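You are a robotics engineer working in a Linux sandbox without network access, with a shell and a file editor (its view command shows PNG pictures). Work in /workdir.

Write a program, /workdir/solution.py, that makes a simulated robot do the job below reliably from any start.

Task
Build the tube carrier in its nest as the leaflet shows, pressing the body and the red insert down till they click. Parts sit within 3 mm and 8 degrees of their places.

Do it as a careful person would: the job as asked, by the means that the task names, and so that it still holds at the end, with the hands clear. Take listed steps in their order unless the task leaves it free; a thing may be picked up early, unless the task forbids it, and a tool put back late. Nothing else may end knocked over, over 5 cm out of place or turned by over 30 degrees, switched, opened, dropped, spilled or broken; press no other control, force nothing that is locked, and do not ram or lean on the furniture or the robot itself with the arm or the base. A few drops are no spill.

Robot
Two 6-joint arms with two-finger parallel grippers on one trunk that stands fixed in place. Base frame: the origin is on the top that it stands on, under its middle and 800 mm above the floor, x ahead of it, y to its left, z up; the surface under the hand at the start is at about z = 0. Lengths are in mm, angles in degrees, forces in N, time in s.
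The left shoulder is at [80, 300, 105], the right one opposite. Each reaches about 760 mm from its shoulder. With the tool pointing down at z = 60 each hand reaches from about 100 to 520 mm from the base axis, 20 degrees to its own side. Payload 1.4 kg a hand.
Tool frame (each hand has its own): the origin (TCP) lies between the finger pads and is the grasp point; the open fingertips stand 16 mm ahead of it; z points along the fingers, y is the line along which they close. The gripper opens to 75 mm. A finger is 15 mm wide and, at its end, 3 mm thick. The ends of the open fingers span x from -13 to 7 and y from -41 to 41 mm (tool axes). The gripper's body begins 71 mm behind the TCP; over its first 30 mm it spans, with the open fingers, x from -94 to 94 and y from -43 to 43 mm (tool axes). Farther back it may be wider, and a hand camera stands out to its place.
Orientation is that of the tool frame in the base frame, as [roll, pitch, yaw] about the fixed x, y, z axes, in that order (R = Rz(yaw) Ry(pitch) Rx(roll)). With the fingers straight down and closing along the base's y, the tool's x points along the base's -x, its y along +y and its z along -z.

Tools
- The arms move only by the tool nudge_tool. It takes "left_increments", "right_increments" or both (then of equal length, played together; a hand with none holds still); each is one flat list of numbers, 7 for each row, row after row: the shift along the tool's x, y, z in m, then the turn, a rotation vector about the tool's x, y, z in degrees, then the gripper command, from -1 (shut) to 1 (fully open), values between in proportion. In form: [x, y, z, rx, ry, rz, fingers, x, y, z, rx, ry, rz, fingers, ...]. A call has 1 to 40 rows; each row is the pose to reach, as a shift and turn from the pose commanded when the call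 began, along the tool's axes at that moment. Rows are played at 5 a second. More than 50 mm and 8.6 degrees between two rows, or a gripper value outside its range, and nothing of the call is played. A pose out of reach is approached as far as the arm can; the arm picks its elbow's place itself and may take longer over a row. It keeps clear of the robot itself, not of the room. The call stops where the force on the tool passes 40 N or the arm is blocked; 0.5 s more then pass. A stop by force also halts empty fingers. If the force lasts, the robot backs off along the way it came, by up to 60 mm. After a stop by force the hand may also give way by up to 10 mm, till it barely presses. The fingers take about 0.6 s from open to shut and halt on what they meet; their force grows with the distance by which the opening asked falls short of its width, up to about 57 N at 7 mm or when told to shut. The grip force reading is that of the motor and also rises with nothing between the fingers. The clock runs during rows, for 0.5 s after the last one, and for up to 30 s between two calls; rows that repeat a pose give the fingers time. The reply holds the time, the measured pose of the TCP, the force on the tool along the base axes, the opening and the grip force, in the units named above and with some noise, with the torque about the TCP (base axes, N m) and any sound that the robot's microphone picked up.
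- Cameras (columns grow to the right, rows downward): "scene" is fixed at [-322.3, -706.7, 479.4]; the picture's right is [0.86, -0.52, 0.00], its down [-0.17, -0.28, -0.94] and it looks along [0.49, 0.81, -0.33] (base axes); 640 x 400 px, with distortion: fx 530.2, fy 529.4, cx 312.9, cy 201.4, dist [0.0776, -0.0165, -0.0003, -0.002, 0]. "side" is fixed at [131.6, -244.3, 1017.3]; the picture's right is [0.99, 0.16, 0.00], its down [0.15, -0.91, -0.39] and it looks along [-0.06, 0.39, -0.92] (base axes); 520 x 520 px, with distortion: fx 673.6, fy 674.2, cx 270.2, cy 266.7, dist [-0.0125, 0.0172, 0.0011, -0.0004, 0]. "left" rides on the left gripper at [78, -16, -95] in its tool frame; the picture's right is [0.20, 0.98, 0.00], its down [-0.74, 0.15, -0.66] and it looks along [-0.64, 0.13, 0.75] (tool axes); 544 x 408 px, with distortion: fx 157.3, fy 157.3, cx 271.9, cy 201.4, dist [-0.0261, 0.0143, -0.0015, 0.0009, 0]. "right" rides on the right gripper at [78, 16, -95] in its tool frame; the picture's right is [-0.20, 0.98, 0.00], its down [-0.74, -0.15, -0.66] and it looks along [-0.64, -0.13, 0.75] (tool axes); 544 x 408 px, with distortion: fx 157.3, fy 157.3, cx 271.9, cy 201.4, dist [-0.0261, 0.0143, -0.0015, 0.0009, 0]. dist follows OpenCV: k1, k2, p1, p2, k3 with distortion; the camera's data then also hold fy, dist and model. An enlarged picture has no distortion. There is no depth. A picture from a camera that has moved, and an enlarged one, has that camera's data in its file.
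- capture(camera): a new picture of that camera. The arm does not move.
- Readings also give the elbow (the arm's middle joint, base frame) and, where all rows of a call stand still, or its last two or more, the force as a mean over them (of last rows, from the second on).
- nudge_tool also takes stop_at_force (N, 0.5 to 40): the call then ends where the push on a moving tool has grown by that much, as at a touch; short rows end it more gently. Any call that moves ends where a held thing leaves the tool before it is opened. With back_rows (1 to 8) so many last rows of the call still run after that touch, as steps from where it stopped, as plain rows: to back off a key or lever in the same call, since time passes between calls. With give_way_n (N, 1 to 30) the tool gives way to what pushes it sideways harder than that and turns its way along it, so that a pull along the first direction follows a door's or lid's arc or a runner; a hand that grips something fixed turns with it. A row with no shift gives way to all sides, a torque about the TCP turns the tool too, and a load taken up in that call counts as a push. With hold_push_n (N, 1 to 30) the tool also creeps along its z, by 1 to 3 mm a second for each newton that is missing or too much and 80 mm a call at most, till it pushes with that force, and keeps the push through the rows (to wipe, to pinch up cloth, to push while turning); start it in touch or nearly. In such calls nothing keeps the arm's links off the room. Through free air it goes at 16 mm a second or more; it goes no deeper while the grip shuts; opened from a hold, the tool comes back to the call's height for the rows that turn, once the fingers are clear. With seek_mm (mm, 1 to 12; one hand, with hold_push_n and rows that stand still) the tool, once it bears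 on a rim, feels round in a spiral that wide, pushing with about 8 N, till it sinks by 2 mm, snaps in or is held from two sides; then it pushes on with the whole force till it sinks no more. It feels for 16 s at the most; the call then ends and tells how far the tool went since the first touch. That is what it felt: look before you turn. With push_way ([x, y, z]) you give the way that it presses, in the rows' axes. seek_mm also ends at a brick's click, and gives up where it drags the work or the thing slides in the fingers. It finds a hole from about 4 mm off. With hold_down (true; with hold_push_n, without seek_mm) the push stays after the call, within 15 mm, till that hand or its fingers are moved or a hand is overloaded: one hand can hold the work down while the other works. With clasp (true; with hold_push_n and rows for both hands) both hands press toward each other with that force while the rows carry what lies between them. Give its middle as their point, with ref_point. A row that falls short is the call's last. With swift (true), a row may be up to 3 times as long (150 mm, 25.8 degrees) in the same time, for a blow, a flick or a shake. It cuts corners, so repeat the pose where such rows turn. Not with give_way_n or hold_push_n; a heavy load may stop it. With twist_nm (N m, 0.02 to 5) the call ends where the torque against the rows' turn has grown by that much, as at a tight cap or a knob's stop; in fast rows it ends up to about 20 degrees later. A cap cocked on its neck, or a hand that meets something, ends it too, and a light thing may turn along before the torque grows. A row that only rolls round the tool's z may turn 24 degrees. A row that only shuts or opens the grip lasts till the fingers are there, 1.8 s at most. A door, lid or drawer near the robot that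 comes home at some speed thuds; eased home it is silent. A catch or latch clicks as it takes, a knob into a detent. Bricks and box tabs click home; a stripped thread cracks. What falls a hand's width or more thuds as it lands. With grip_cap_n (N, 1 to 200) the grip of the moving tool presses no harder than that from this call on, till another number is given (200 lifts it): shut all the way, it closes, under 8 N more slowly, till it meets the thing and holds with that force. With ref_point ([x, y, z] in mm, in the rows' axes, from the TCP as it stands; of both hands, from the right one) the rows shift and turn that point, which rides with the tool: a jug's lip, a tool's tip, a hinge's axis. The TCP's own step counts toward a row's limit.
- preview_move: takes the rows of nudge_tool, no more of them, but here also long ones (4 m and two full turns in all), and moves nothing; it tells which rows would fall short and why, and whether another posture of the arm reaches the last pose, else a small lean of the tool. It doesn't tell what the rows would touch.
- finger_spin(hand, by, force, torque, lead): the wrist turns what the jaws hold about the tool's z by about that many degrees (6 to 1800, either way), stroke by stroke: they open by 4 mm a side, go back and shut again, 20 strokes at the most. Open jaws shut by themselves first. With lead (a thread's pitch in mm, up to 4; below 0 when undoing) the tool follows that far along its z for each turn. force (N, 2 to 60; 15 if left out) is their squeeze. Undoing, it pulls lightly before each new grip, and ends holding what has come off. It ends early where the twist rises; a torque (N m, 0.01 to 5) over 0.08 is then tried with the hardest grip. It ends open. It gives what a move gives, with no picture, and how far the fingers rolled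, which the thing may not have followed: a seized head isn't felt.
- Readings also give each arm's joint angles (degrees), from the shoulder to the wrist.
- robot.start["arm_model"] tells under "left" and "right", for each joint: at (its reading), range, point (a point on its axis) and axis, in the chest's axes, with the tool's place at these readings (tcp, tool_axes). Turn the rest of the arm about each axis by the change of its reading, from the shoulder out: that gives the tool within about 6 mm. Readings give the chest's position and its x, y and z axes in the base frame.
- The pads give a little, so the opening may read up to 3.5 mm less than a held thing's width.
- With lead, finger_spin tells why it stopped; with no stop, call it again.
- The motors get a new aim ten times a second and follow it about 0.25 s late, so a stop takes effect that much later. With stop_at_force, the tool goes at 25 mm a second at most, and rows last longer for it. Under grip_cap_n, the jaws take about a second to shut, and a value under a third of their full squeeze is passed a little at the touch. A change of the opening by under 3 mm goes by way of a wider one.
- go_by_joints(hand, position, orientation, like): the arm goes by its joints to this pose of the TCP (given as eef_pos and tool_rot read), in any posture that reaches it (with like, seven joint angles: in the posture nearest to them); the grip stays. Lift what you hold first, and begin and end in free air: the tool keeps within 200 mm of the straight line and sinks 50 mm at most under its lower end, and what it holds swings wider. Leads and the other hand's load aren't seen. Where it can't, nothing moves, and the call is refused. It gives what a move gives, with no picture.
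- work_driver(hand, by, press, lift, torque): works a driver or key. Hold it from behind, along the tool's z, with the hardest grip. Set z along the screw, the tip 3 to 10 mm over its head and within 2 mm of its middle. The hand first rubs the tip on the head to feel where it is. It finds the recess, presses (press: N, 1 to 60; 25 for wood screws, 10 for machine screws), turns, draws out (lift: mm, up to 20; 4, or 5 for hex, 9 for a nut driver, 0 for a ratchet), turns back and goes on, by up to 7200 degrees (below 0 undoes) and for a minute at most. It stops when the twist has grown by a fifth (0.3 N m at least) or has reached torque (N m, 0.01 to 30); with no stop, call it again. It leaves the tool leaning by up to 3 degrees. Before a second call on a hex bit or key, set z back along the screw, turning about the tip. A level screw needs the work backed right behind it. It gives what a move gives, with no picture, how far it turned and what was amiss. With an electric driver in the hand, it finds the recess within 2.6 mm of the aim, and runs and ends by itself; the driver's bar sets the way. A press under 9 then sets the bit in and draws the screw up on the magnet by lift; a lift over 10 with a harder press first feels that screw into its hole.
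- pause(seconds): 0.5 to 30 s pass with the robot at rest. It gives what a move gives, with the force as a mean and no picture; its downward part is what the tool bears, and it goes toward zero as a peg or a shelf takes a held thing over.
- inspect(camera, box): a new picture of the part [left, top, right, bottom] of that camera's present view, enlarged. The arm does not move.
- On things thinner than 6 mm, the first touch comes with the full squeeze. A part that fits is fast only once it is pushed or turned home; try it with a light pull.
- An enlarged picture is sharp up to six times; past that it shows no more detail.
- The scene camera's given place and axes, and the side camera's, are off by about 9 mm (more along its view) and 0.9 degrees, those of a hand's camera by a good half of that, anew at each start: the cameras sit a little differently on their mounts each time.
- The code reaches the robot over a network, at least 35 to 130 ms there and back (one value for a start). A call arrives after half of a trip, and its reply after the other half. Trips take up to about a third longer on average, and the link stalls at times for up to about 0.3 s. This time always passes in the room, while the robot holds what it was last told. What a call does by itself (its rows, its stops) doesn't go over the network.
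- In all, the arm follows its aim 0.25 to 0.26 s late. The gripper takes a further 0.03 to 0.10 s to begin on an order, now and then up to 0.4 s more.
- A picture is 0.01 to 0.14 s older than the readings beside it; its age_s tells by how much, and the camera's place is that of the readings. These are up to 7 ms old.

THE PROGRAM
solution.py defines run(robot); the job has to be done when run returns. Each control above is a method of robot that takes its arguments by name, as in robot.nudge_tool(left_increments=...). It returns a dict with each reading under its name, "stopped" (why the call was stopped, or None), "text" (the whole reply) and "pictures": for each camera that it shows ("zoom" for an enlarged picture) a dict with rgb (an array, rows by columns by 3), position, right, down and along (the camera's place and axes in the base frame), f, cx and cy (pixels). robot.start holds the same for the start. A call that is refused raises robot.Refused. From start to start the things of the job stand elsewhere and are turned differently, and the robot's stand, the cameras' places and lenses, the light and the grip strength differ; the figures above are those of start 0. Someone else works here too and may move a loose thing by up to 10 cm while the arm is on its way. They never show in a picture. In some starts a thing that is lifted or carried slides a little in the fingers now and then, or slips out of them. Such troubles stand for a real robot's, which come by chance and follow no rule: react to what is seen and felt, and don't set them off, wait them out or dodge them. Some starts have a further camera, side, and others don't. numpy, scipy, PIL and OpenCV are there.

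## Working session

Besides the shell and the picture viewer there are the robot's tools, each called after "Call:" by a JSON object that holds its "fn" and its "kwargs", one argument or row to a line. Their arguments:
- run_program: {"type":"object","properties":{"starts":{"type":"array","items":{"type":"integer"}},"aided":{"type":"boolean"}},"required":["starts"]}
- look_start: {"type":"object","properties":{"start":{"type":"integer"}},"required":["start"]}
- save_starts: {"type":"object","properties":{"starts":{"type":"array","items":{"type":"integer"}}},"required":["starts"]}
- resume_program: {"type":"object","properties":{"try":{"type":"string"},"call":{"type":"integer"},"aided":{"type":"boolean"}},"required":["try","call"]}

Start 0 reads:
time: 0.0
left_eef_pos: [305.9, 297.0, 127.4]
left_tool_rot: [-179.7, -1.1, 180.0]
left_wrist_force: [-0.7, 0.4, 0.2]
left_moment: [0.02, 0.01, -0.01]
left_opening: 75.0
left_grip_force: 0.0
left_joint angles: [0.5, 4.8, 0.0, 99.3, 77.0, 89.7, 0.5]
left_elbow: [101.4, 301.9, 368.0]
right_eef_pos: [305.3, -297.2, 124.5]
right_tool_rot: [179.8, -1.6, -180.0]
right_wrist_force: [0.1, 0.3, 0.4]
right_moment: [-0.02, 0.01, 0.01]
right_opening: 75.2
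right_grip_force: 0.0
right_joint angles: [0.4, 5.1, 0.0, 99.6, 76.8, 89.8, 0.4]
right_elbow: [105.6, -301.2, 367.0]
chest position: [0.1, -0.0, 104.9]
chest axes: [[1.0, 0.0, 0.0], [0.0, 1.0, 0.0], [0.0, 0.0, 1.0]]
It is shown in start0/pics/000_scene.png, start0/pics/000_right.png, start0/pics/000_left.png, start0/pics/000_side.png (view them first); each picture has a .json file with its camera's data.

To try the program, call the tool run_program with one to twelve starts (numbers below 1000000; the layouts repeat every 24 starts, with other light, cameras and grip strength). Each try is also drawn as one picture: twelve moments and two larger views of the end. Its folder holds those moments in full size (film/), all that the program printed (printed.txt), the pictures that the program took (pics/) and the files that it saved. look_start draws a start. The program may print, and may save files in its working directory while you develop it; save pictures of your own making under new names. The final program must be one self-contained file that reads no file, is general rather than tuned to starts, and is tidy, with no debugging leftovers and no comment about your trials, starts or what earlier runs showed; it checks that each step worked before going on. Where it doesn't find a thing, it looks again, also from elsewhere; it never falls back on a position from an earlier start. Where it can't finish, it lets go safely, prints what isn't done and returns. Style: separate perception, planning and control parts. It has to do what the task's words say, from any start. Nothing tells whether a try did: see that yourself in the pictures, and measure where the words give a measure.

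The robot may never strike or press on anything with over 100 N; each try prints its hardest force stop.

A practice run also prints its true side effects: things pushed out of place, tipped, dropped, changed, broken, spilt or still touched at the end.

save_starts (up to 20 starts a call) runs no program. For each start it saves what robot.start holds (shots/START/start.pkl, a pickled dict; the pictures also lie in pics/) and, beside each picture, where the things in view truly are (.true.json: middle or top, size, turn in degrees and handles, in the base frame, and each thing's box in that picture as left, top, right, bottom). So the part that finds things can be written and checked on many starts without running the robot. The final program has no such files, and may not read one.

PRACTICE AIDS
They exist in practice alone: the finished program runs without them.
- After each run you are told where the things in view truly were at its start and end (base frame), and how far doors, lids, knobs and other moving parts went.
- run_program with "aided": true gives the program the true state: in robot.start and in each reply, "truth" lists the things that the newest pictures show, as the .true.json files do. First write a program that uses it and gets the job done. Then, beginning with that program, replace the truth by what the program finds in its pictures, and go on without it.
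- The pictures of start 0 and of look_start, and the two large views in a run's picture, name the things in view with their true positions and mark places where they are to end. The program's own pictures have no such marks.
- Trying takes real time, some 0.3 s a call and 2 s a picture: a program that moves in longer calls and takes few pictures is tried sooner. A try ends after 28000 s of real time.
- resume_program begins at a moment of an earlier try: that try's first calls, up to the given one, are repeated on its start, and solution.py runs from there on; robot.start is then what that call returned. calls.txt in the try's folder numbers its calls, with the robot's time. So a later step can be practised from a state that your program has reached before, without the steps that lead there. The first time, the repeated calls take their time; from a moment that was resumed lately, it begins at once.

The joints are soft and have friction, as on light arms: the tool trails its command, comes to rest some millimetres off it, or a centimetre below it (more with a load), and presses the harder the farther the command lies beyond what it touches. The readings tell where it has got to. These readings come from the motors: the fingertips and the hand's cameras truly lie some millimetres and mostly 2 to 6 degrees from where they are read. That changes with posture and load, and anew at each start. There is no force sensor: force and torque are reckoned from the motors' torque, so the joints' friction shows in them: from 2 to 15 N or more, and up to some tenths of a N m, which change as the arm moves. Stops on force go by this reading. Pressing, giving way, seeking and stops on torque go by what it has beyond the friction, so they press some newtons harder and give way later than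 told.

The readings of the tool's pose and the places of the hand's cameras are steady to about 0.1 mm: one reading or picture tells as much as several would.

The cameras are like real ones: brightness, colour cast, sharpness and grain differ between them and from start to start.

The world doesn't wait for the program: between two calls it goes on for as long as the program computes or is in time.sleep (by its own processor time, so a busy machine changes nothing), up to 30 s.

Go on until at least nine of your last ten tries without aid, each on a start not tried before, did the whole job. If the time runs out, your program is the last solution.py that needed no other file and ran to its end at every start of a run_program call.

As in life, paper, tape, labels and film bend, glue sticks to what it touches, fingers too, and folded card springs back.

```bash
cd /workdir; ls -laR . | head -60; for f in start0/pics/*.json; do echo $f; cat $f; echo; done; nproc; free -g; python3 -V; pip list 2>/dev/null
```

```text
.:
total 16
drwxr-xr-x  4 agent agent 4096 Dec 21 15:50 .
drwxr-xr-x 22 root  root  4096 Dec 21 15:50 ..
drwxr-xr-x  2 agent agent 4096 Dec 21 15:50 pics
drwxr-xr-x  3 agent agent 4096 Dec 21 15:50 start0

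./pics:
total 8
drwxr-xr-x 2 agent agent 4096 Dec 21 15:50 .
drwxr-xr-x 4 agent agent 4096 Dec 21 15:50 ..

./start0:
total 12
drwxr-xr-x 3 agent agent 4096 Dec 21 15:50 .
drwxr-xr-x 4 agent agent 4096 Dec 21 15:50 ..
drwxr-xr-x 2 agent agent 4096 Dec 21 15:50 pics

./start0/pics:
total 1308
drwxr-xr-x 2 agent agent   4096 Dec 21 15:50 .
drwxr-xr-x 3 agent agent   4096 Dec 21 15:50 ..
-rw-r--r-- 1 agent agent    272 Jan  1  1970 000_left.json
-rw-r--r-- 1 agent agent 289710 Jan  1  1970 000_left.png
-rw-r--r-- 1 agent agent    276 Jan  1  1970 000_right.json
-rw-r--r-- 1 agent agent 302290 Jan  1  1970 000_right.png
-rw-r--r-- 1 agent agent    274 Jan  1  1970 000_scene.json
-rw-r--r-- 1 agent agent 367412 Jan  1  1970 000_scene.png
-rw-r--r-- 1 agent agent    274 Jan  1  1970 000_side.json
-rw-r--r-- 1 agent agent 349489 Jan  1  1970 000_side.png
start0/pics/000_left.json
{"position": [230.2, 281.5, 222.9], "right": [-0.2021, 0.9794, -0.001], "down": [0.751, 0.1556, 0.6416], "along": [0.6286, 0.129, -0.7669], "f": 157.3, "cx": 271.9, "cy": 201.4, "fy": 157.3, "dist": [-0.0261, 0.0143, -0.0015, 0.0009, 0], "model": "radial", "age_s": 0.048}
start0/pics/000_right.json
{"position": [230.2, -281.6, 221.7], "right": [0.2038, 0.9791, -0.0024], "down": [0.7561, -0.1558, 0.6356], "along": [0.6219, -0.1313, -0.772], "f": 157.3, "cx": 271.9, "cy": 201.4, "fy": 157.3, "dist": [-0.0261, 0.0143, -0.0015, 0.0009, 0], "model": "radial", "age_s": 0.037}
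start0/pics/000_scene.json
{"position": [-322.3, -706.7, 479.4], "right": [0.8555, -0.5179, 0.0], "down": [-0.1694, -0.2799, -0.945], "along": [0.4894, 0.8084, -0.3272], "f": 530.2, "cx": 312.9, "cy": 201.4, "fy": 529.4, "dist": [0.0776, -0.0165, -0.0003, -0.002, 0], "model": "radial", "age_s": 0.07}
start0/pics/000_side.json
{"position": [131.6, -244.3, 1017.3], "right": [0.987, 0.1607, 0.0], "down": [0.1479, -0.9083, -0.3913], "along": [-0.0629, 0.3862, -0.9203], "f": 673.6, "cx": 270.2, "cy": 266.7, "fy": 674.2, "dist": [-0.0125, 0.0172, 0.0011, -0.0004, 0], "model": "radial", "age_s": 0.076}
2
               total        used        free      shared  buff/cache   available
Mem:               3           0           3           0           0           3
Swap:              0           0           0
Python 3.13.15
```

View /workdir/start0/pics/000_scene.png

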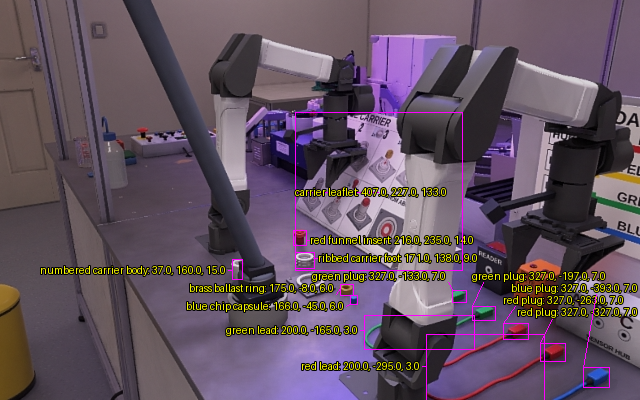

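View /workdir/start0/pics/000_side.png

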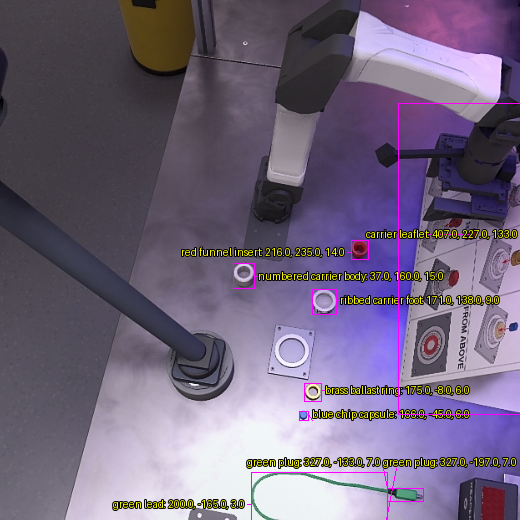

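View /workdir/start0/pics/000_left.png

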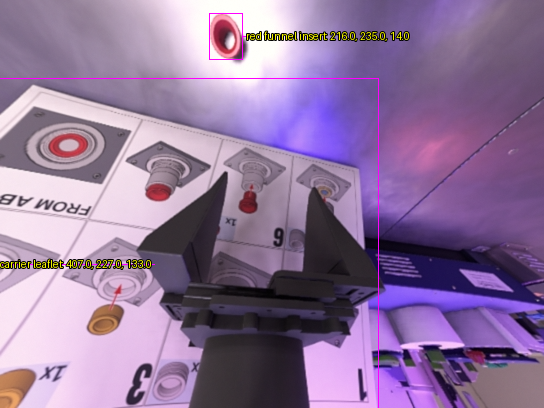

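View /workdir/start0/pics/000_right.png

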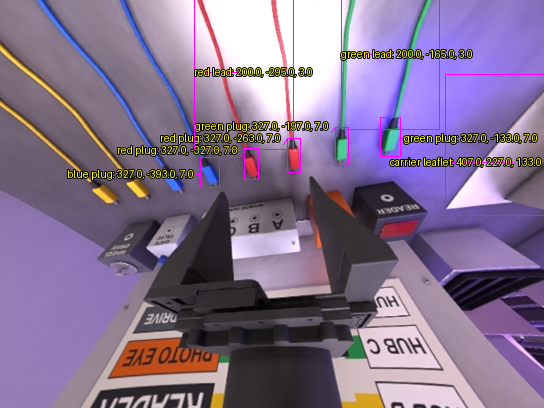

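Call:
{"fn": "save_starts", "kwargs": {
  "starts": [0,1,2,3,4,5,6,7,8,9,10,11,12,13,14,15,16,17,18,19]
}}

```text
shots/0: start.pkl, pics/000_scene.true.json, pics/000_right.true.json, pics/000_left.true.json, pics/000_side.true.json
shots/1: start.pkl, pics/000_scene.true.json, pics/000_right.true.json, pics/000_left.true.json, pics/000_side.true.json
shots/2: start.pkl, pics/000_scene.true.json, pics/000_right.true.json, pics/000_left.true.json, pics/000_side.true.json
shots/3: start.pkl, pics/000_scene.true.json, pics/000_right.true.json, pics/000_left.true.json, pics/000_side.true.json
shots/4: start.pkl, pics/000_scene.true.json, pics/000_right.true.json, pics/000_left.true.json, pics/000_side.true.json
shots/5: start.pkl, pics/000_scene.true.json, pics/000_right.true.json, pics/000_left.true.json, pics/000_side.true.json
shots/6: start.pkl, pics/000_scene.true.json, pics/000_right.true.json, pics/000_left.true.json, pics/000_side.true.json
shots/7: start.pkl, pics/000_scene.true.json, pics/000_right.true.json, pics/000_left.true.json, pics/000_side.true.json
shots/8: start.pkl, pics/000_scene.true.json, pics/000_right.true.json, pics/000_left.true.json, pics/000_side.true.json
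shots/9: start.pkl, pics/000_scene.true.json, pics/000_right.true.json, pics/000_left.true.json, pics/000_side.true.json
shots/10: start.pkl, pics/000_scene.true.json, pics/000_right.true.json, pics/000_left.true.json, pics/000_side.true.json
shots/11: start.pkl, pics/000_scene.true.json, pics/000_right.true.json, pics/000_left.true.json, pics/000_side.true.json
shots/12: start.pkl, pics/000_scene.true.json, pics/000_right.true.json, pics/000_left.true.json, pics/000_side.true.json
shots/13: start.pkl, pics/000_scene.true.json, pics/000_right.true.json, pics/000_left.true.json, pics/000_side.true.json
shots/14: start.pkl, pics/000_scene.true.json, pics/000_right.true.json, pics/000_left.true.json, pics/000_side.true.json
shots/15: start.pkl, pics/000_scene.true.json, pics/000_right.true.json, pics/000_left.true.json, pics/000_side.true.json
shots/16: start.pkl, pics/000_scene.true.json, pics/000_right.true.json, pics/000_left.true.json, pics/000_side.true.json
shots/17: start.pkl, pics/000_scene.true.json, pics/000_right.true.json, pics/000_left.true.json, pics/000_side.true.json
shots/18: start.pkl, pics/000_scene.true.json, pics/000_right.true.json, pics/000_left.true.json, pics/000_side.true.json
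shots/19: start.pkl, pics/000_scene.true.json, pics/000_right.true.json, pics/000_left.true.json, pics/000_side.true.json
```

```bash
cd /workdir; python3 -c "
import numpy, scipy, cv2, PIL
print(numpy.__version__, scipy.__version__, cv2.__version__, PIL.__version__)
import importlib
for m in ['matplotlib','torch','sklearn','numba','mujoco','skimage']:
    try:
        importlib.import_module(m); print(m,'ok')
    except Exception as e: print(m,'no')
"; which gcc g++ cc; ls shots shots/0 shots/0/pics
```

```text
2.3.5 1.16.1 4.12.0 12.3.0
matplotlib no
torch no
sklearn no
numba no
mujoco ok
skimage no
shots:
0
1
10
11
12
13
14
15
16
17
18
19
2
3
4
5
6
7
8
9

shots/0:
pics
start.pkl

shots/0/pics:
000_left.json
000_left.png
000_left.true.json
000_right.json
000_right.png
000_right.true.json
000_scene.json
000_scene.png
000_scene.true.json
000_side.json
000_side.png
000_side.true.jsonwhich: no gcc in (/usr/local/sbin:/usr/local/bin:/usr/sbin:/usr/bin:/sbin:/bin)
which: no g++ in (/usr/local/sbin:/usr/local/bin:/usr/sbin:/usr/bin:/sbin:/bin)
which: no cc in (/usr/local/sbin:/usr/local/bin:/usr/sbin:/usr/bin:/sbin:/bin)
```

Call:
{"fn": "save_starts", "kwargs": {
  "starts": [20,21,22,23]
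}}

```text
shots/20: start.pkl, pics/000_scene.true.json, pics/000_right.true.json, pics/000_left.true.json, pics/000_side.true.json
shots/21: start.pkl, pics/000_scene.true.json, pics/000_right.true.json, pics/000_left.true.json, pics/000_side.true.json
shots/22: start.pkl, pics/000_scene.true.json, pics/000_right.true.json, pics/000_left.true.json, pics/000_side.true.json
shots/23: start.pkl, pics/000_scene.true.json, pics/000_right.true.json, pics/000_left.true.json, pics/000_side.true.json
```

```bash
cd /workdir; cat shots/0/pics/000_side.true.json; echo; cat shots/0/pics/000_scene.true.json; echo; python3 -c "
import pickle, numpy as np
d=pickle.load(open('shots/0/start.pkl','rb'))
for k,v in d.items():
    if k=='pictures':
        for c,p in v.items(): print(c,{a:(b if a!='rgb' else b.shape) for a,b in p.items()})
    else: print(k,repr(v))
"
```

```text
{"time_s": 0.0, "things": [{"name": "ribbed carrier foot", "centre": [171.0, 138.0, 9.0], "size": [37.0, 37.0, 17.0], "yaw": -89.0, "tilt": 0, "foot_top_z": [0.0, 17.0], "box": [312, 289, 336, 314]}, {"name": "brass ballast ring", "centre": [175.0, -8.0, 6.0], "size": [24.0, 24.0, 12.0], "yaw": 91.0, "tilt": 0, "foot_top_z": [0.0, 12.0], "box": [304, 383, 321, 401]}, {"name": "blue chip capsule", "centre": [166.0, -45.0, 6.0], "size": [12.0, 12.0, 12.0], "yaw": -113.0, "tilt": 0, "foot_top_z": [0.0, 12.0], "box": [299, 411, 308, 420]}, {"name": "numbered carrier body", "centre": [37.0, 160.0, 15.0], "size": [33.0, 33.0, 29.0], "yaw": -123.0, "tilt": 0, "foot_top_z": [0.0, 29.0], "box": [233, 263, 254, 288]}, {"name": "red funnel insert", "centre": [216.0, 235.0, 14.0], "size": [27.0, 27.0, 28.0], "yaw": 148.0, "tilt": 0, "foot_top_z": [0.0, 28.0], "box": [351, 240, 368, 259]}, {"name": "red plug", "centre": [327.0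, -327.0, 7.0], "size": [14.0, 14.0, 52.0], "yaw": -90.0, "tilt": 90, "foot_top_z": [0.0, 14.0]}, {"name": "carrier leaflet", "centre": [407.0, 227.0, 133.0], "size": [420.0, 193.0, 265.0], "yaw": -92.0, "tilt": 0, "foot_top_z": [0.0, 265.0], "box": [398, 103, 541, 414]}, {"name": "red plug", "centre": [327.0, -263.0, 7.0], "size": [14.0, 14.0, 52.0], "yaw": -90.0, "tilt": 90, "foot_top_z": [0.0, 14.0]}, {"name": "blue plug", "centre": [327.0, -393.0, 7.0], "size": [14.0, 14.0, 52.0], "yaw": -90.0, "tilt": 90, "foot_top_z": [0.0, 14.0]}, {"name": "green plug", "centre": [327.0, -197.0, 7.0], "size": [14.0, 14.0, 52.0], "yaw": -90.0, "tilt": 90, "foot_top_z": [0.0, 14.0], "box": [383, 534, 409, 538]}, {"name": "red lead", "centre": [200.0, -295.0, 3.0], "corners": [[117.0, -316.0, 2.0], [303.0, -327.0, 7.0], [303.0, -263.0, 7.0], [120.0, -270.0, 2.0]], "top_z": 7.0}, {"name": "green plug", "centre": [327.0, -133.0, 7.0], "size": [14.0, 14.0, 52.0], "yaw": -90.0, "tilt": 90, "foot_top_z": [0.0, 14.0], "box": [387, 488, 423, 501]}, {"name": "green lead", "centre": [200.0, -165.0, 3.0], "corners": [[120.0, -189.0, 2.0], [303.0, -197.0, 7.0], [303.0, -133.0, 7.0], [119.0, -146.0, 2.0]], "top_z": 7.0, "box": [251, 472, 387, 538]}]}
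{"time_s": 0.0, "things": [{"name": "ribbed carrier foot", "centre": [171.0, 138.0, 9.0], "size": [37.0, 37.0, 17.0], "yaw": -89.0, "tilt": 0, "foot_top_z": [0.0, 17.0], "box": [295, 252, 314, 268]}, {"name": "brass ballast ring", "centre": [175.0, -8.0, 6.0], "size": [24.0, 24.0, 12.0], "yaw": 91.0, "tilt": 0, "foot_top_z": [0.0, 12.0], "box": [340, 284, 353, 295]}, {"name": "blue chip capsule", "centre": [166.0, -45.0, 6.0], "size": [12.0, 12.0, 12.0], "yaw": -113.0, "tilt": 0, "foot_top_z": [0.0, 12.0], "box": [350, 295, 357, 304]}, {"name": "numbered carrier body", "centre": [37.0, 160.0, 15.0], "size": [33.0, 33.0, 29.0], "yaw": -123.0, "tilt": 0, "foot_top_z": [0.0, 29.0], "box": [232, 259, 242, 279]}, {"name": "red funnel insert", "centre": [216.0, 235.0, 14.0], "size": [27.0, 27.0, 28.0], "yaw": 148.0, "tilt": 0, "foot_top_z": [0.0, 28.0], "box": [293, 230, 306, 245]}, {"name": "red plug", "centre": [327.0, -327.0, 7.0], "size": [14.0, 14.0, 52.0], "yaw": -90.0, "tilt": 90, "foot_top_z": [0.0, 14.0], "box": [540, 343, 565, 361]}, {"name": "carrier leaflet", "centre": [407.0, 227.0, 133.0], "size": [420.0, 193.0, 265.0], "yaw": -92.0, "tilt": 0, "foot_top_z": [0.0, 265.0], "box": [295, 112, 462, 270]}, {"name": "red plug", "centre": [327.0, -263.0, 7.0], "size": [14.0, 14.0, 52.0], "yaw": -90.0, "tilt": 90, "foot_top_z": [0.0, 14.0], "box": [503, 323, 528, 339]}, {"name": "blue plug", "centre": [327.0, -393.0, 7.0], "size": [14.0, 14.0, 52.0], "yaw": -90.0, "tilt": 90, "foot_top_z": [0.0, 14.0], "box": [583, 367, 609, 387]}, {"name": "green plug", "centre": [327.0, -197.0, 7.0], "size": [14.0, 14.0, 52.0], "yaw": -90.0, "tilt": 90, "foot_top_z": [0.0, 14.0], "box": [472, 306, 495, 320]}, {"name": "red lead", "centre": [200.0, -295.0, 3.0], "corners": [[117.0, -316.0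, 2.0], [303.0, -327.0, 7.0], [303.0, -263.0, 7.0], [120.0, -270.0, 2.0]], "top_z": 7.0, "box": [426, 334, 544, 404]}, {"name": "green plug", "centre": [327.0, -133.0, 7.0], "size": [14.0, 14.0, 52.0], "yaw": -90.0, "tilt": 90, "foot_top_z": [0.0, 14.0], "box": [452, 290, 466, 302]}, {"name": "green lead", "centre": [200.0, -165.0, 3.0], "corners": [[120.0, -189.0, 2.0], [303.0, -197.0, 7.0], [303.0, -133.0, 7.0], [119.0, -146.0, 2.0]], "top_z": 7.0, "box": [364, 315, 474, 349]}]}
stopped None
text 'time: 0.0\nleft_eef_pos: [305.9, 297.0, 127.4]\nleft_tool_rot: [-179.7, -1.1, 180.0]\nleft_wrist_force: [-0.7, 0.4, 0.2]\nleft_moment: [0.02, 0.01, -0.01]\nleft_opening: 75.0\nleft_grip_force: 0.0\nleft_joint angles: [0.5, 4.8, 0.0, 99.3, 77.0, 89.7, 0.5]\nleft_elbow: [101.4, 301.9, 368.0]\nright_eef_pos: [305.3, -297.2, 124.5]\nright_tool_rot: [179.8, -1.6, -180.0]\nright_wrist_force: [0.1, 0.3, 0.4]\nright_moment: [-0.02, 0.01, 0.01]\nright_opening: 75.2\nright_grip_force: 0.0\nright_joint angles: [0.4, 5.1, 0.0, 99.6, 76.8, 89.8, 0.4]\nright_elbow: [105.6, -301.2, 367.0]\nchest position: [0.1, -0.0, 104.9]\nchest axes: [[1.0, 0.0, 0.0], [0.0, 1.0, 0.0], [0.0, 0.0, 1.0]]'
time 0.0
left_eef_pos [305.9, 297.0, 127.4]
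left_tool_rot [-179.7, -1.1, 180.0]
left_wrist_force [-0.7, 0.4, 0.2]
left_moment [0.02, 0.01, -0.01]
left_opening 75.0
left_grip_force 0.0
left_joint angles [0.5, 4.8, 0.0, 99.3, 77.0, 89.7, 0.5]
left_elbow [101.4, 301.9, 368.0]
right_eef_pos [305.3, -297.2, 124.5]
right_tool_rot [179.8, -1.6, -180.0]
right_wrist_force [0.1, 0.3, 0.4]
right_moment [-0.02, 0.01, 0.01]
right_opening 75.2
right_grip_force 0.0
right_joint angles [0.4, 5.1, 0.0, 99.6, 76.8, 89.8, 0.4]
right_elbow [105.6, -301.2, 367.0]
chest position [0.1, -0.0, 104.9]
chest axes [[1.0, 0.0, 0.0], [0.0, 1.0, 0.0], [0.0, 0.0, 1.0]]
scene {'position': array([-322.3, -706.7,  479.4]), 'right': array([ 0.8555, -0.5179,  0.    ]), 'down': array([-0.1694, -0.2799, -0.945 ]), 'along': array([ 0.4894,  0.8084, -0.3272]), 'f': 530.2, 'cx': 312.9, 'cy': 201.4, 'fy': 529.4, 'dist': array([ 0.0776, -0.0165, -0.0003, -0.002 ,  0.    ]), 'model': 'radial', 'age_s': 0.07, 'rgb': (400, 640, 3)}
right {'position': array([ 230.2, -281.6,  221.7]), 'right': array([ 0.2038,  0.9791, -0.0024]), 'down': array([ 0.7561, -0.1558,  0.6356]), 'along': array([ 0.6219, -0.1313, -0.772 ]), 'f': 157.3, 'cx': 271.9, 'cy': 201.4, 'fy': 157.3, 'dist': array([-0.0261,  0.0143, -0.0015,  0.0009,  0.    ]), 'model': 'radial', 'age_s': 0.037, 'rgb': (408, 544, 3)}
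left {'position': array([230.2, 281.5, 222.9]), 'right': array([-0.2021,  0.9794, -0.001 ]), 'down': array([0.751 , 0.1556, 0.6416]), 'along': array([ 0.6286,  0.129 , -0.7669]), 'f': 157.3, 'cx': 271.9, 'cy': 201.4, 'fy': 157.3, 'dist': array([-0.0261,  0.0143, -0.0015,  0.0009,  0.    ]), 'model': 'radial', 'age_s': 0.048, 'rgb': (408, 544, 3)}
side {'position': array([ 131.6, -244.3, 1017.3]), 'right': array([0.987 , 0.1607, 0.    ]), 'down': array([ 0.1479, -0.9083, -0.3913]), 'along': array([-0.0629,  0.3862, -0.9203]), 'f': 673.6, 'cx': 270.2, 'cy': 266.7, 'fy': 674.2, 'dist': array([-0.0125,  0.0172,  0.0011, -0.0004,  0.    ]), 'model': 'radial', 'age_s': 0.076, 'rgb': (520, 520, 3)}
arm_model {'left': {'at': [0.48, 4.8, 0.0, 99.29, 77.0, 89.73, 0.48], 'range': [[-148.0, 173.0], [-88.0, 118.0], [0.0, 0.0], [2.0, 175.0], [-88.0, 88.0], [2.0, 178.0], [-118.0, 118.0]], 'point': [[60.0, 300.0, -40.9], [80.0, 299.8, 0.0], [80.0, 299.8, 0.0], [102.1, 299.6, 263.1], [354.3, 297.5, 261.7], [392.4, 297.2, 186.9], [352.2, 297.4, 152.4]], 'axis': [[0.0, 0.0, -1.0], [0.0083, 1.0, 0.0], [0.0, 0.0, 0.0], [0.0083, 1.0, 0.0], [0.0083, 1.0, 0.0], [0.9998, -0.0083, -0.0189], [0.0189, 0.0045, 0.9998]], 'slides': [False, False, False, False, False, False, False], 'tcp': [305.8, 296.8, 22.3], 'tool_axes': [[-0.9998, -0.0002, 0.0189], [-0.0002, 1.0, -0.0045], [-0.0189, -0.0045, -0.9998]]}, 'right': {'at': [0.44, 5.14, 0.0, 99.64, 76.77, 89.78, 0.42], 'range': [[-148.0, 173.0], [-88.0, 118.0], [0.0, 0.0], [2.0, 175.0], [-88.0, 88.0], [2.0, 178.0], [-118.0, 118.0]], 'point': [[60.0, -300.0, -40.9], [80.0, -299.8, 0.0], [80.0, -299.8, 0.0], [103.6, -299.6, 263.0], [355.8, -297.7, 258.5], [393.3, -297.4, 183.4], [352.9, -297.6, 149.2]], 'axis': [[0.0, 0.0, 1.0], [-0.0077, 1.0, 0.0], [0.0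, 0.0, 0.0], [-0.0077, 1.0, 0.0], [-0.0077, 1.0, 0.0], [-0.9996, -0.0077, 0.0271], [-0.0271, 0.0036, -0.9996]], 'slides': [False, False, False, False, False, False, False], 'tcp': [305.3, -297.1, 19.5], 'tool_axes': [[-0.9996, -0.0004, 0.0271], [-0.0003, 1.0, 0.0036], [-0.0271, 0.0036, -0.9996]]}}
```

```bash
cd /workdir; mkdir -p dev; python3 -c "
import pickle, numpy as np, json, glob
for s in range(24):
    d=pickle.load(open(f'shots/{s}/start.pkl','rb'))
    th={}
    for f in glob.glob(f'shots/{s}/pics/*.true.json'):
        for t in json.load(open(f))['things']:
            th[t['name']]=t
    print(s, list(d['pictures']), d['left_eef_pos'], d['right_eef_pos'], d['chest position'], d['pictures']['scene']['position'], d['pictures'].get('side',{}).get('position'))
    for n,t in th.items():
        if 'plug' in n or 'lead' in n: continue
        print('    ',n,t['centre'],t.get('size'),t.get('yaw'),t.get('tilt'), t.get('foot_top_z'))
"
python3 -c "
import pickle, numpy as np, cv2
for cam in ['scene','left']:
  for k in range(2):
    ims=[]
    for s in range(k*12,k*12+12):
        d=pickle.load(open(f'shots/{s}/start.pkl','rb'))
        im=cv2.resize(d['pictures'][cam]['rgb'],(640,400))[:,:,::-1].copy()
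        cv2.putText(im,str(s),(5,25),0,0.9,(0,255,255),2)
        ims.append(im)
    cv2.imwrite(f'dev/sheet_{cam}_{k}.png',np.vstack([np.hstack(ims[i*3:i*3+3]) for i in range(4)]))
"
```

```text
0 ['scene', 'right', 'left', 'side'] [305.9, 297.0, 127.4] [305.3, -297.2, 124.5] [0.1, -0.0, 104.9] [-322.3 -706.7  479.4] [ 131.6 -244.3 1017.3]
     ribbed carrier foot [171.0, 138.0, 9.0] [37.0, 37.0, 17.0] -89.0 0 [0.0, 17.0]
     brass ballast ring [175.0, -8.0, 6.0] [24.0, 24.0, 12.0] 91.0 0 [0.0, 12.0]
     blue chip capsule [166.0, -45.0, 6.0] [12.0, 12.0, 12.0] -113.0 0 [0.0, 12.0]
     numbered carrier body [37.0, 160.0, 15.0] [33.0, 33.0, 29.0] -123.0 0 [0.0, 29.0]
     red funnel insert [216.0, 235.0, 14.0] [27.0, 27.0, 28.0] 148.0 0 [0.0, 28.0]
     carrier leaflet [407.0, 227.0, 133.0] [420.0, 193.0, 265.0] -92.0 0 [0.0, 265.0]
1 ['scene', 'right', 'left', 'side'] [302.1, 297.0, 145.5] [397.4, -297.4, 118.3] [-0.1, 0.1, 105.0] [-485.6 -648.2  328.2] [-171.9 -219.4 1010.2]
     ribbed carrier foot [164.0, 141.0, 9.0] [37.0, 37.0, 17.0] 147.0 0 [0.0, 17.0]
     brass ballast ring [288.0, 163.0, 6.0] [24.0, 24.0, 12.0] -180.0 0 [0.0, 12.0]
     blue chip capsule [14.0, 114.0, 6.0] [12.0, 12.0, 12.0] -116.0 0 [0.0, 12.0]
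     numbered carrier body [132.0, -79.0, 15.0] [33.0, 33.0, 29.0] 66.0 0 [0.0, 29.0]
     red funnel insert [250.0, 94.0, 14.0] [27.0, 27.0, 28.0] 72.0 0 [0.0, 28.0]
     carrier leaflet [431.0, 237.0, 133.0] [420.0, 193.0, 265.0] -89.0 0 [0.0, 265.0]
2 ['scene', 'right', 'left', 'side'] [305.6, 296.7, 126.0] [396.8, -296.4, 124.0] [0.1, 0.1, 105.0] [-233.2 -728.5  423.9] [ -70.1 -321.3 1361.6]
     ribbed carrier foot [269.0, 397.0, 9.0] [37.0, 37.0, 17.0] 20.0 0 [0.0, 17.0]
     brass ballast ring [81.0, 80.0, 6.0] [24.0, 24.0, 12.0] -165.0 0 [0.0, 12.0]
     blue chip capsule [146.0, -111.0, 6.0] [12.0, 12.0, 12.0] -70.0 0 [0.0, 12.0]
     numbered carrier body [80.0, 140.0, 15.0] [33.0, 33.0, 29.0] -125.0 0 [0.0, 29.0]
     red funnel insert [293.0, 304.0, 14.0] [27.0, 27.0, 28.0] 107.0 0 [0.0, 28.0]
     carrier leaflet [454.0, 302.0, 133.0] [420.0, 193.0, 265.0] -90.0 0 [0.0, 265.0]
3 ['scene', 'right', 'left', 'side'] [238.0, 463.4, 120.3] [305.7, -297.0, 123.7] [0.1, -0.0, 105.1] [-341.1 -648.1  412.5] [ -59.1 -234.3  984.3]
     ribbed carrier foot [186.0, 93.0, 9.0] [37.0, 37.0, 17.0] 175.0 0 [0.0, 17.0]
     brass ballast ring [177.0, 147.0, 6.0] [24.0, 24.0, 12.0] 118.0 0 [0.0, 12.0]
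     blue chip capsule [196.0, -33.0, 6.0] [12.0, 12.0, 12.0] 46.0 0 [0.0, 12.0]
     numbered carrier body [119.0, 175.0, 15.0] [33.0, 33.0, 29.0] -113.0 0 [0.0, 29.0]
     red funnel insert [158.0, -106.0, 14.0] [27.0, 27.0, 28.0] 94.0 0 [0.0, 28.0]
     carrier leaflet [357.0, 224.0, 133.0] [420.0, 193.0, 265.0] -93.0 0 [0.0, 265.0]
     label roll [591.0, 643.0, 147.0] [106.0, 106.0, 55.0] -180.0 0 [119.0, 174.0]
4 ['scene', 'right', 'left', 'side'] [304.7, 297.1, 133.9] [396.5, -296.6, 119.1] [-0.1, 0.3, 104.9] [388.6 964.1 309.4] [-376.   299.2 1349.2]
     ribbed carrier foot [231.0, 44.0, 9.0] [37.0, 37.0, 17.0] 74.0 0 [0.0, 17.0]
     brass ballast ring [53.0, 68.0, 6.0] [24.0, 24.0, 12.0] 151.0 0 [0.0, 12.0]
     blue chip capsule [111.0, 142.0, 6.0] [12.0, 12.0, 12.0] -144.0 0 [0.0, 12.0]
     numbered carrier body [222.0, 241.0, 15.0] [33.0, 33.0, 29.0] 166.0 0 [0.0, 29.0]
     red funnel insert [190.0, 342.0, 14.0] [27.0, 27.0, 28.0] -19.0 0 [0.0, 28.0]
     carrier leaflet [408.0, 328.0, 133.0] [420.0, 193.0, 265.0] -92.0 0 [0.0, 265.0]
5 ['scene', 'right', 'left', 'side'] [306.1, 296.8, 125.8] [398.3, -296.9, 116.8] [-0.0, 0.0, 105.0] [-96.4 903.3 361. ] [  74.8  -87.5 1046.2]
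     ribbed carrier foot [274.0, 334.0, 9.0] [37.0, 37.0, 17.0] 32.0 0 [0.0, 17.0]
     brass ballast ring [305.0, 142.0, 6.0] [24.0, 24.0, 12.0] -77.0 0 [0.0, 12.0]
     blue chip capsule [268.0, 146.0, 6.0] [12.0, 12.0, 12.0] 161.0 0 [0.0, 12.0]
     numbered carrier body [173.0, 244.0, 15.0] [33.0, 33.0, 29.0] 56.0 0 [0.0, 29.0]
     red funnel insert [223.0, 57.0, 14.0] [27.0, 27.0, 28.0] -128.0 0 [0.0, 28.0]
     carrier leaflet [461.0, 305.0, 133.0] [420.0, 193.0, 265.0] -89.0 0 [0.0, 265.0]
6 ['scene', 'right', 'left', 'side'] [305.6, 297.1, 126.2] [306.3, -297.1, 124.0] [-0.0, 0.1, 105.1] [-419.9 -681.4  469.9] [-173.1 -189.6 1020.5]
     ribbed carrier foot [0.0, 160.0, 9.0] [37.0, 37.0, 17.0] 123.0 0 [0.0, 17.0]
     brass ballast ring [215.0, -45.0, 6.0] [24.0, 24.0, 12.0] -23.0 0 [0.0, 12.0]
     blue chip capsule [270.0, 19.0, 6.0] [12.0, 12.0, 12.0] 84.0 0 [0.0, 12.0]
     numbered carrier body [207.0, 236.0, 15.0] [33.0, 33.0, 29.0] -63.0 0 [0.0, 29.0]
     red funnel insert [148.0, 182.0, 14.0] [27.0, 27.0, 28.0] 129.0 0 [0.0, 28.0]
     carrier leaflet [404.0, 211.0, 133.0] [420.0, 193.0, 265.0] -92.0 0 [0.0, 265.0]
7 ['scene', 'right', 'left', 'side'] [305.6, 297.6, 124.8] [396.7, -297.0, 118.3] [0.0, -0.1, 105.1] [238.4 815.7 298. ] [ -31.7 -267.4  943.6]
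     ribbed carrier foot [180.0, 195.0, 9.0] [37.0, 37.0, 17.0] 0.0 0 [0.0, 17.0]
     brass ballast ring [148.0, -65.0, 6.0] [24.0, 24.0, 12.0] 106.0 0 [0.0, 12.0]
     blue chip capsule [152.0, -128.0, 6.0] [12.0, 12.0, 12.0] -4.0 0 [0.0, 12.0]
     numbered carrier body [212.0, 124.0, 15.0] [33.0, 33.0, 29.0] -46.0 0 [0.0, 29.0]
     red funnel insert [243.0, 209.0, 14.0] [27.0, 27.0, 28.0] 153.0 0 [0.0, 28.0]
     carrier leaflet [458.0, 169.0, 133.0] [420.0, 193.0, 265.0] -77.0 0 [0.0, 265.0]
8 ['scene', 'right', 'left', 'side'] [305.1, 297.1, 135.9] [396.5, -296.7, 119.1] [-0.2, 0.1, 105.0] [-296.4 -701.1  426.6] [ 392.3  128.6 1022. ]
     ribbed carrier foot [244.0, 221.0, 9.0] [37.0, 37.0, 17.0] -92.0 0 [0.0, 17.0]
     brass ballast ring [261.0, 317.0, 6.0] [24.0, 24.0, 12.0] -140.0 0 [0.0, 12.0]
     blue chip capsule [79.0, -51.0, 6.0] [12.0, 12.0, 12.0] -12.0 0 [0.0, 12.0]
     numbered carrier body [261.0, 87.0, 15.0] [33.0, 33.0, 29.0] 161.0 0 [0.0, 29.0]
     red funnel insert [79.0, 41.0, 14.0] [27.0, 27.0, 28.0] 115.0 0 [0.0, 28.0]
     carrier leaflet [464.0, 250.0, 133.0] [420.0, 193.0, 265.0] -90.0 0 [0.0, 265.0]
9 ['scene', 'right', 'left', 'side'] [305.1, 296.9, 135.4] [397.6, -296.5, 119.0] [0.0, -0.1, 105.0] [ 230.6 -807.3  321.8] [-255.7 -507.5  744.5]
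     ribbed carrier foot [234.0, 265.0, 9.0] [37.0, 37.0, 17.0] 6.0 0 [0.0, 17.0]
     brass ballast ring [114.0, 115.0, 6.0] [24.0, 24.0, 12.0] -86.0 0 [0.0, 12.0]
     blue chip capsule [277.0, 83.0, 6.0] [12.0, 12.0, 12.0] -142.0 0 [0.0, 12.0]
     numbered carrier body [240.0, 341.0, 15.0] [33.0, 33.0, 29.0] -109.0 0 [0.0, 29.0]
     red funnel insert [122.0, 202.0, 14.0] [27.0, 27.0, 28.0] -88.0 0 [0.0, 28.0]
     carrier leaflet [443.0, 288.0, 133.0] [420.0, 193.0, 265.0] -94.0 0 [0.0, 265.0]
10 ['scene', 'right', 'left', 'side'] [305.2, 296.9, 134.6] [396.6, -296.5, 118.6] [-0.1, 0.0, 105.0] [-206.4 -701.1  436.3] [-56.  246.4 983.8]
     ribbed carrier foot [279.0, 121.0, 9.0] [37.0, 37.0, 17.0] -18.0 0 [0.0, 17.0]
     brass ballast ring [236.0, -23.0, 6.0] [24.0, 24.0, 12.0] 100.0 0 [0.0, 12.0]
     blue chip capsule [181.0, 125.0, 6.0] [12.0, 12.0, 12.0] -69.0 0 [0.0, 12.0]
     numbered carrier body [149.0, 168.0, 15.0] [33.0, 33.0, 29.0] -100.0 0 [0.0, 29.0]
     red funnel insert [95.0, -59.0, 14.0] [27.0, 27.0, 28.0] -55.0 0 [0.0, 28.0]
     carrier leaflet [431.0, 216.0, 133.0] [420.0, 193.0, 265.0] -90.0 0 [0.0, 265.0]
11 ['scene', 'right', 'left', 'side'] [305.7, 297.1, 126.0] [397.1, -297.3, 118.2] [-0.0, -0.0, 105.0] [ -234.8 -1061.5   587. ] [  14.9 -151.4 1023.3]
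     ribbed carrier foot [83.0, 133.0, 9.0] [37.0, 37.0, 17.0] 45.0 0 [0.0, 17.0]
     brass ballast ring [281.0, 145.0, 6.0] [24.0, 24.0, 12.0] 92.0 0 [0.0, 12.0]
     blue chip capsule [147.0, 130.0, 6.0] [12.0, 12.0, 12.0] -77.0 0 [0.0, 12.0]
     numbered carrier body [124.0, -34.0, 15.0] [33.0, 33.0, 29.0] 163.0 0 [0.0, 29.0]
     red funnel insert [263.0, 240.0, 14.0] [27.0, 27.0, 28.0] 13.0 0 [0.0, 28.0]
     carrier leaflet [467.0, 238.0, 133.0] [420.0, 193.0, 265.0] -76.0 0 [0.0, 265.0]
12 ['scene', 'right', 'left', 'side'] [304.8, 297.2, 134.3] [395.9, -296.7, 119.5] [-0.2, 0.0, 105.1] [-273.7 -681.7  505.6] [ 219.   -94.  1074.4]
     ribbed carrier foot [188.0, 382.0, 9.0] [37.0, 37.0, 17.0] -91.0 0 [0.0, 17.0]
     brass ballast ring [77.0, 151.0, 6.0] [24.0, 24.0, 12.0] -34.0 0 [0.0, 12.0]
     blue chip capsule [242.0, 22.0, 6.0] [12.0, 12.0, 12.0] -39.0 0 [0.0, 12.0]
     numbered carrier body [268.0, 267.0, 15.0] [33.0, 33.0, 29.0] 68.0 0 [0.0, 29.0]
     red funnel insert [143.0, 221.0, 14.0] [27.0, 27.0, 28.0] 56.0 0 [0.0, 28.0]
     carrier leaflet [449.0, 320.0, 133.0] [420.0, 193.0, 265.0] -90.0 0 [0.0, 265.0]
13 ['scene', 'right', 'left', 'side'] [292.1, 375.0, 129.7] [396.8, -296.7, 118.5] [-0.1, -0.1, 105.0] [-377.1 -718.2  364.2] [-242.8  181.4 1075.8]
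     ribbed carrier foot [221.0, 174.0, 9.0] [37.0, 37.0, 17.0] 178.0 0 [0.0, 17.0]
     brass ballast ring [50.0, 174.0, 6.0] [24.0, 24.0, 12.0] -54.0 0 [0.0, 12.0]
     blue chip capsule [0.0, 138.0, 6.0] [12.0, 12.0, 12.0] 61.0 0 [0.0, 12.0]
     numbered carrier body [290.0, 19.0, 15.0] [33.0, 33.0, 29.0] -60.0 0 [0.0, 29.0]
     red funnel insert [104.0, 75.0, 14.0] [27.0, 27.0, 28.0] -82.0 0 [0.0, 28.0]
     carrier leaflet [387.0, 344.0, 133.0] [420.0, 193.0, 265.0] -94.0 0 [0.0, 265.0]
14 ['scene', 'right', 'left', 'side'] [305.4, 296.8, 126.2] [396.7, -296.8, 118.7] [0.1, 0.0, 105.0] [-255.3 -679.9  519. ] [ -28.9  -40.6 1035.9]
     ribbed carrier foot [90.0, 126.0, 9.0] [37.0, 37.0, 17.0] 58.0 0 [0.0, 17.0]
     brass ballast ring [117.0, 38.0, 6.0] [24.0, 24.0, 12.0] 148.0 0 [0.0, 12.0]
     blue chip capsule [108.0, -125.0, 6.0] [12.0, 12.0, 12.0] -113.0 0 [0.0, 12.0]
     numbered carrier body [224.0, 280.0, 15.0] [33.0, 33.0, 29.0] 42.0 0 [0.0, 29.0]
     red funnel insert [222.0, 174.0, 14.0] [27.0, 27.0, 28.0] 119.0 0 [0.0, 28.0]
     carrier leaflet [444.0, 206.0, 133.0] [420.0, 193.0, 265.0] -92.0 0 [0.0, 265.0]
15 ['scene', 'right', 'left', 'side'] [303.4, 297.0, 140.6] [396.7, -296.9, 119.2] [0.2, -0.0, 104.9] [126.6 885.9 412.6] [-208.1 -580.2  644. ]
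     ribbed carrier foot [289.0, 200.0, 9.0] [37.0, 37.0, 17.0] -156.0 0 [0.0, 17.0]
     brass ballast ring [165.0, 242.0, 6.0] [24.0, 24.0, 12.0] 101.0 0 [0.0, 12.0]
     blue chip capsule [315.0, 129.0, 6.0] [12.0, 12.0, 12.0] 68.0 0 [0.0, 12.0]
     numbered carrier body [294.0, 80.0, 15.0] [33.0, 33.0, 29.0] -175.0 0 [0.0, 29.0]
     red funnel insert [272.0, 139.0, 14.0] [27.0, 27.0, 28.0] 42.0 0 [0.0, 28.0]
     carrier leaflet [471.0, 269.0, 133.0] [420.0, 193.0, 265.0] -83.0 0 [0.0, 265.0]
16 ['scene', 'right', 'left', 'side'] [67.8, 571.4, 116.3] [397.5, -297.1, 118.4] [0.1, -0.0, 104.9] [ -13.  -725.5  535.7] [-335.9  263.5 1400.2]
     ribbed carrier foot [130.0, 439.0, 9.0] [37.0, 37.0, 17.0] -89.0 0 [0.0, 17.0]
     brass ballast ring [167.0, 502.0, 6.0] [24.0, 24.0, 12.0] 157.0 0 [0.0, 12.0]
     blue chip capsule [277.0, 194.0, 6.0] [12.0, 12.0, 12.0] 92.0 0 [0.0, 12.0]
     numbered carrier body [259.0, 308.0, 15.0] [33.0, 33.0, 29.0] -85.0 0 [0.0, 29.0]
     red funnel insert [226.0, 162.0, 14.0] [27.0, 27.0, 28.0] 109.0 0 [0.0, 28.0]
     carrier leaflet [449.0, 475.0, 133.0] [420.0, 193.0, 265.0] -84.0 0 [0.0, 265.0]
17 ['scene', 'right', 'left', 'side'] [305.7, 296.6, 123.8] [396.3, -296.8, 122.9] [-0.0, -0.0, 105.0] [-380.3 -609.1  460.9] [ -54.3  239.1 1006.7]
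     ribbed carrier foot [110.0, 99.0, 9.0] [37.0, 37.0, 17.0] 20.0 0 [0.0, 17.0]
     brass ballast ring [134.0, -100.0, 6.0] [24.0, 24.0, 12.0] 119.0 0 [0.0, 12.0]
     blue chip capsule [109.0, -18.0, 6.0] [12.0, 12.0, 12.0] 16.0 0 [0.0, 12.0]
     numbered carrier body [148.0, 197.0, 15.0] [33.0, 33.0, 29.0] -115.0 0 [0.0, 29.0]
     red funnel insert [256.0, 95.0, 14.0] [27.0, 27.0, 28.0] -148.0 0 [0.0, 28.0]
     carrier leaflet [447.0, 228.0, 133.0] [420.0, 193.0, 265.0] -88.0 0 [0.0, 265.0]
18 ['scene', 'right', 'left', 'side'] [307.0, 296.1, 113.2] [397.5, -296.2, 118.3] [0.1, 0.1, 104.9] [-294.8 -598.7  495.9] [-26.2  10.9 984.8]
     ribbed carrier foot [229.0, 154.0, 9.0] [37.0, 37.0, 17.0] -48.0 0 [0.0, 17.0]
     brass ballast ring [314.0, 7.0, 6.0] [24.0, 24.0, 12.0] -154.0 0 [0.0, 12.0]
     blue chip capsule [243.0, 57.0, 6.0] [12.0, 12.0, 12.0] -59.0 0 [0.0, 12.0]
     numbered carrier body [230.0, 253.0, 15.0] [33.0, 33.0, 29.0] -170.0 0 [0.0, 29.0]
     red funnel insert [21.0, 156.0, 14.0] [27.0, 27.0, 28.0] -178.0 0 [0.0, 28.0]
     carrier leaflet [481.0, 184.0, 133.0] [420.0, 193.0, 265.0] -83.0 0 [0.0, 265.0]
19 ['scene', 'right', 'left', 'side'] [305.6, 297.1, 129.3] [396.9, -296.7, 118.5] [-0.1, 0.1, 105.2] [-576.8 -823.8  608.6] [ 190.1  -90.5 1033.3]
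     ribbed carrier foot [249.0, 294.0, 9.0] [37.0, 37.0, 17.0] 102.0 0 [0.0, 17.0]
     brass ballast ring [158.0, 224.0, 6.0] [24.0, 24.0, 12.0] 104.0 0 [0.0, 12.0]
     blue chip capsule [244.0, 147.0, 6.0] [12.0, 12.0, 12.0] -10.0 0 [0.0, 12.0]
     numbered carrier body [208.0, 219.0, 15.0] [33.0, 33.0, 29.0] 102.0 0 [0.0, 29.0]
     red funnel insert [241.0, 94.0, 14.0] [27.0, 27.0, 28.0] -170.0 0 [0.0, 28.0]
     carrier leaflet [461.0, 254.0, 133.0] [420.0, 193.0, 265.0] -86.0 0 [0.0, 265.0]
20 ['scene', 'right', 'left', 'side'] [298.8, 242.9, 126.2] [306.1, -296.9, 124.3] [0.1, -0.1, 105.0] [-402.3 -572.4  500.4] [-148.5 -129.3  973.2]
     ribbed carrier foot [206.0, 249.0, 9.0] [37.0, 37.0, 17.0] 36.0 0 [0.0, 17.0]
     brass ballast ring [190.0, 110.0, 6.0] [24.0, 24.0, 12.0] 147.0 0 [0.0, 12.0]
     blue chip capsule [259.0, -15.0, 6.0] [12.0, 12.0, 12.0] -151.0 0 [0.0, 12.0]
     numbered carrier body [145.0, 165.0, 15.0] [33.0, 33.0, 29.0] 48.0 0 [0.0, 29.0]
     red funnel insert [59.0, -134.0, 14.0] [27.0, 27.0, 28.0] 129.0 0 [0.0, 28.0]
     carrier leaflet [394.0, 211.0, 133.0] [420.0, 193.0, 265.0] -89.0 0 [0.0, 265.0]
21 ['scene', 'right', 'left', 'side'] [305.5, 297.5, 128.5] [397.6, -296.4, 118.2] [0.2, 0.1, 105.1] [-168.  -669.3  553.8] [ 268.6 -142.5 1060.8]
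     ribbed carrier foot [144.0, 50.0, 9.0] [37.0, 37.0, 17.0] -58.0 0 [0.0, 17.0]
     brass ballast ring [250.0, 39.0, 6.0] [24.0, 24.0, 12.0] -163.0 0 [0.0, 12.0]
     blue chip capsule [228.0, 260.0, 6.0] [12.0, 12.0, 12.0] 178.0 0 [0.0, 12.0]
     numbered carrier body [264.0, 98.0, 15.0] [33.0, 33.0, 29.0] 42.0 0 [0.0, 29.0]
     red funnel insert [219.0, 343.0, 14.0] [27.0, 27.0, 28.0] -12.0 0 [0.0, 28.0]
     carrier leaflet [412.0, 392.0, 133.0] [420.0, 193.0, 265.0] -86.0 0 [0.0, 265.0]
22 ['scene', 'right', 'left', 'side'] [305.7, 297.2, 125.8] [397.2, -296.6, 118.6] [0.0, 0.0, 105.0] [-237.5 -728.5  483.9] [-337.2  293.7 1367.4]
     ribbed carrier foot [91.0, 96.0, 9.0] [37.0, 37.0, 17.0] 89.0 0 [0.0, 17.0]
     brass ballast ring [254.0, 407.0, 6.0] [24.0, 24.0, 12.0] -145.0 0 [0.0, 12.0]
     blue chip capsule [39.0, 153.0, 6.0] [12.0, 12.0, 12.0] -140.0 0 [0.0, 12.0]
     numbered carrier body [250.0, 211.0, 15.0] [33.0, 33.0, 29.0] 49.0 0 [0.0, 29.0]
     red funnel insert [182.0, 235.0, 14.0] [27.0, 27.0, 28.0] 85.0 0 [0.0, 28.0]
     carrier leaflet [449.0, 320.0, 133.0] [420.0, 193.0, 265.0] -90.0 0 [0.0, 265.0]
23 ['scene', 'right', 'left', 'side'] [305.4, 296.9, 129.0] [399.1, -297.1, 126.5] [-0.0, 0.0, 104.9] [-122.7 -752.4  481.7] [-136.9 -187.9  990.8]
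     ribbed carrier foot [146.0, 247.0, 9.0] [37.0, 37.0, 17.0] 140.0 0 [0.0, 17.0]
     brass ballast ring [93.0, 68.0, 6.0] [24.0, 24.0, 12.0] 48.0 0 [0.0, 12.0]
     blue chip capsule [115.0, -79.0, 6.0] [12.0, 12.0, 12.0] -96.0 0 [0.0, 12.0]
     numbered carrier body [81.0, 167.0, 15.0] [33.0, 33.0, 29.0] 79.0 0 [0.0, 29.0]
     red funnel insert [138.0, 149.0, 14.0] [27.0, 27.0, 28.0] -17.0 0 [0.0, 28.0]
     carrier leaflet [422.0, 237.0, 133.0] [420.0, 193.0, 265.0] -83.0 0 [0.0, 265.0]
```

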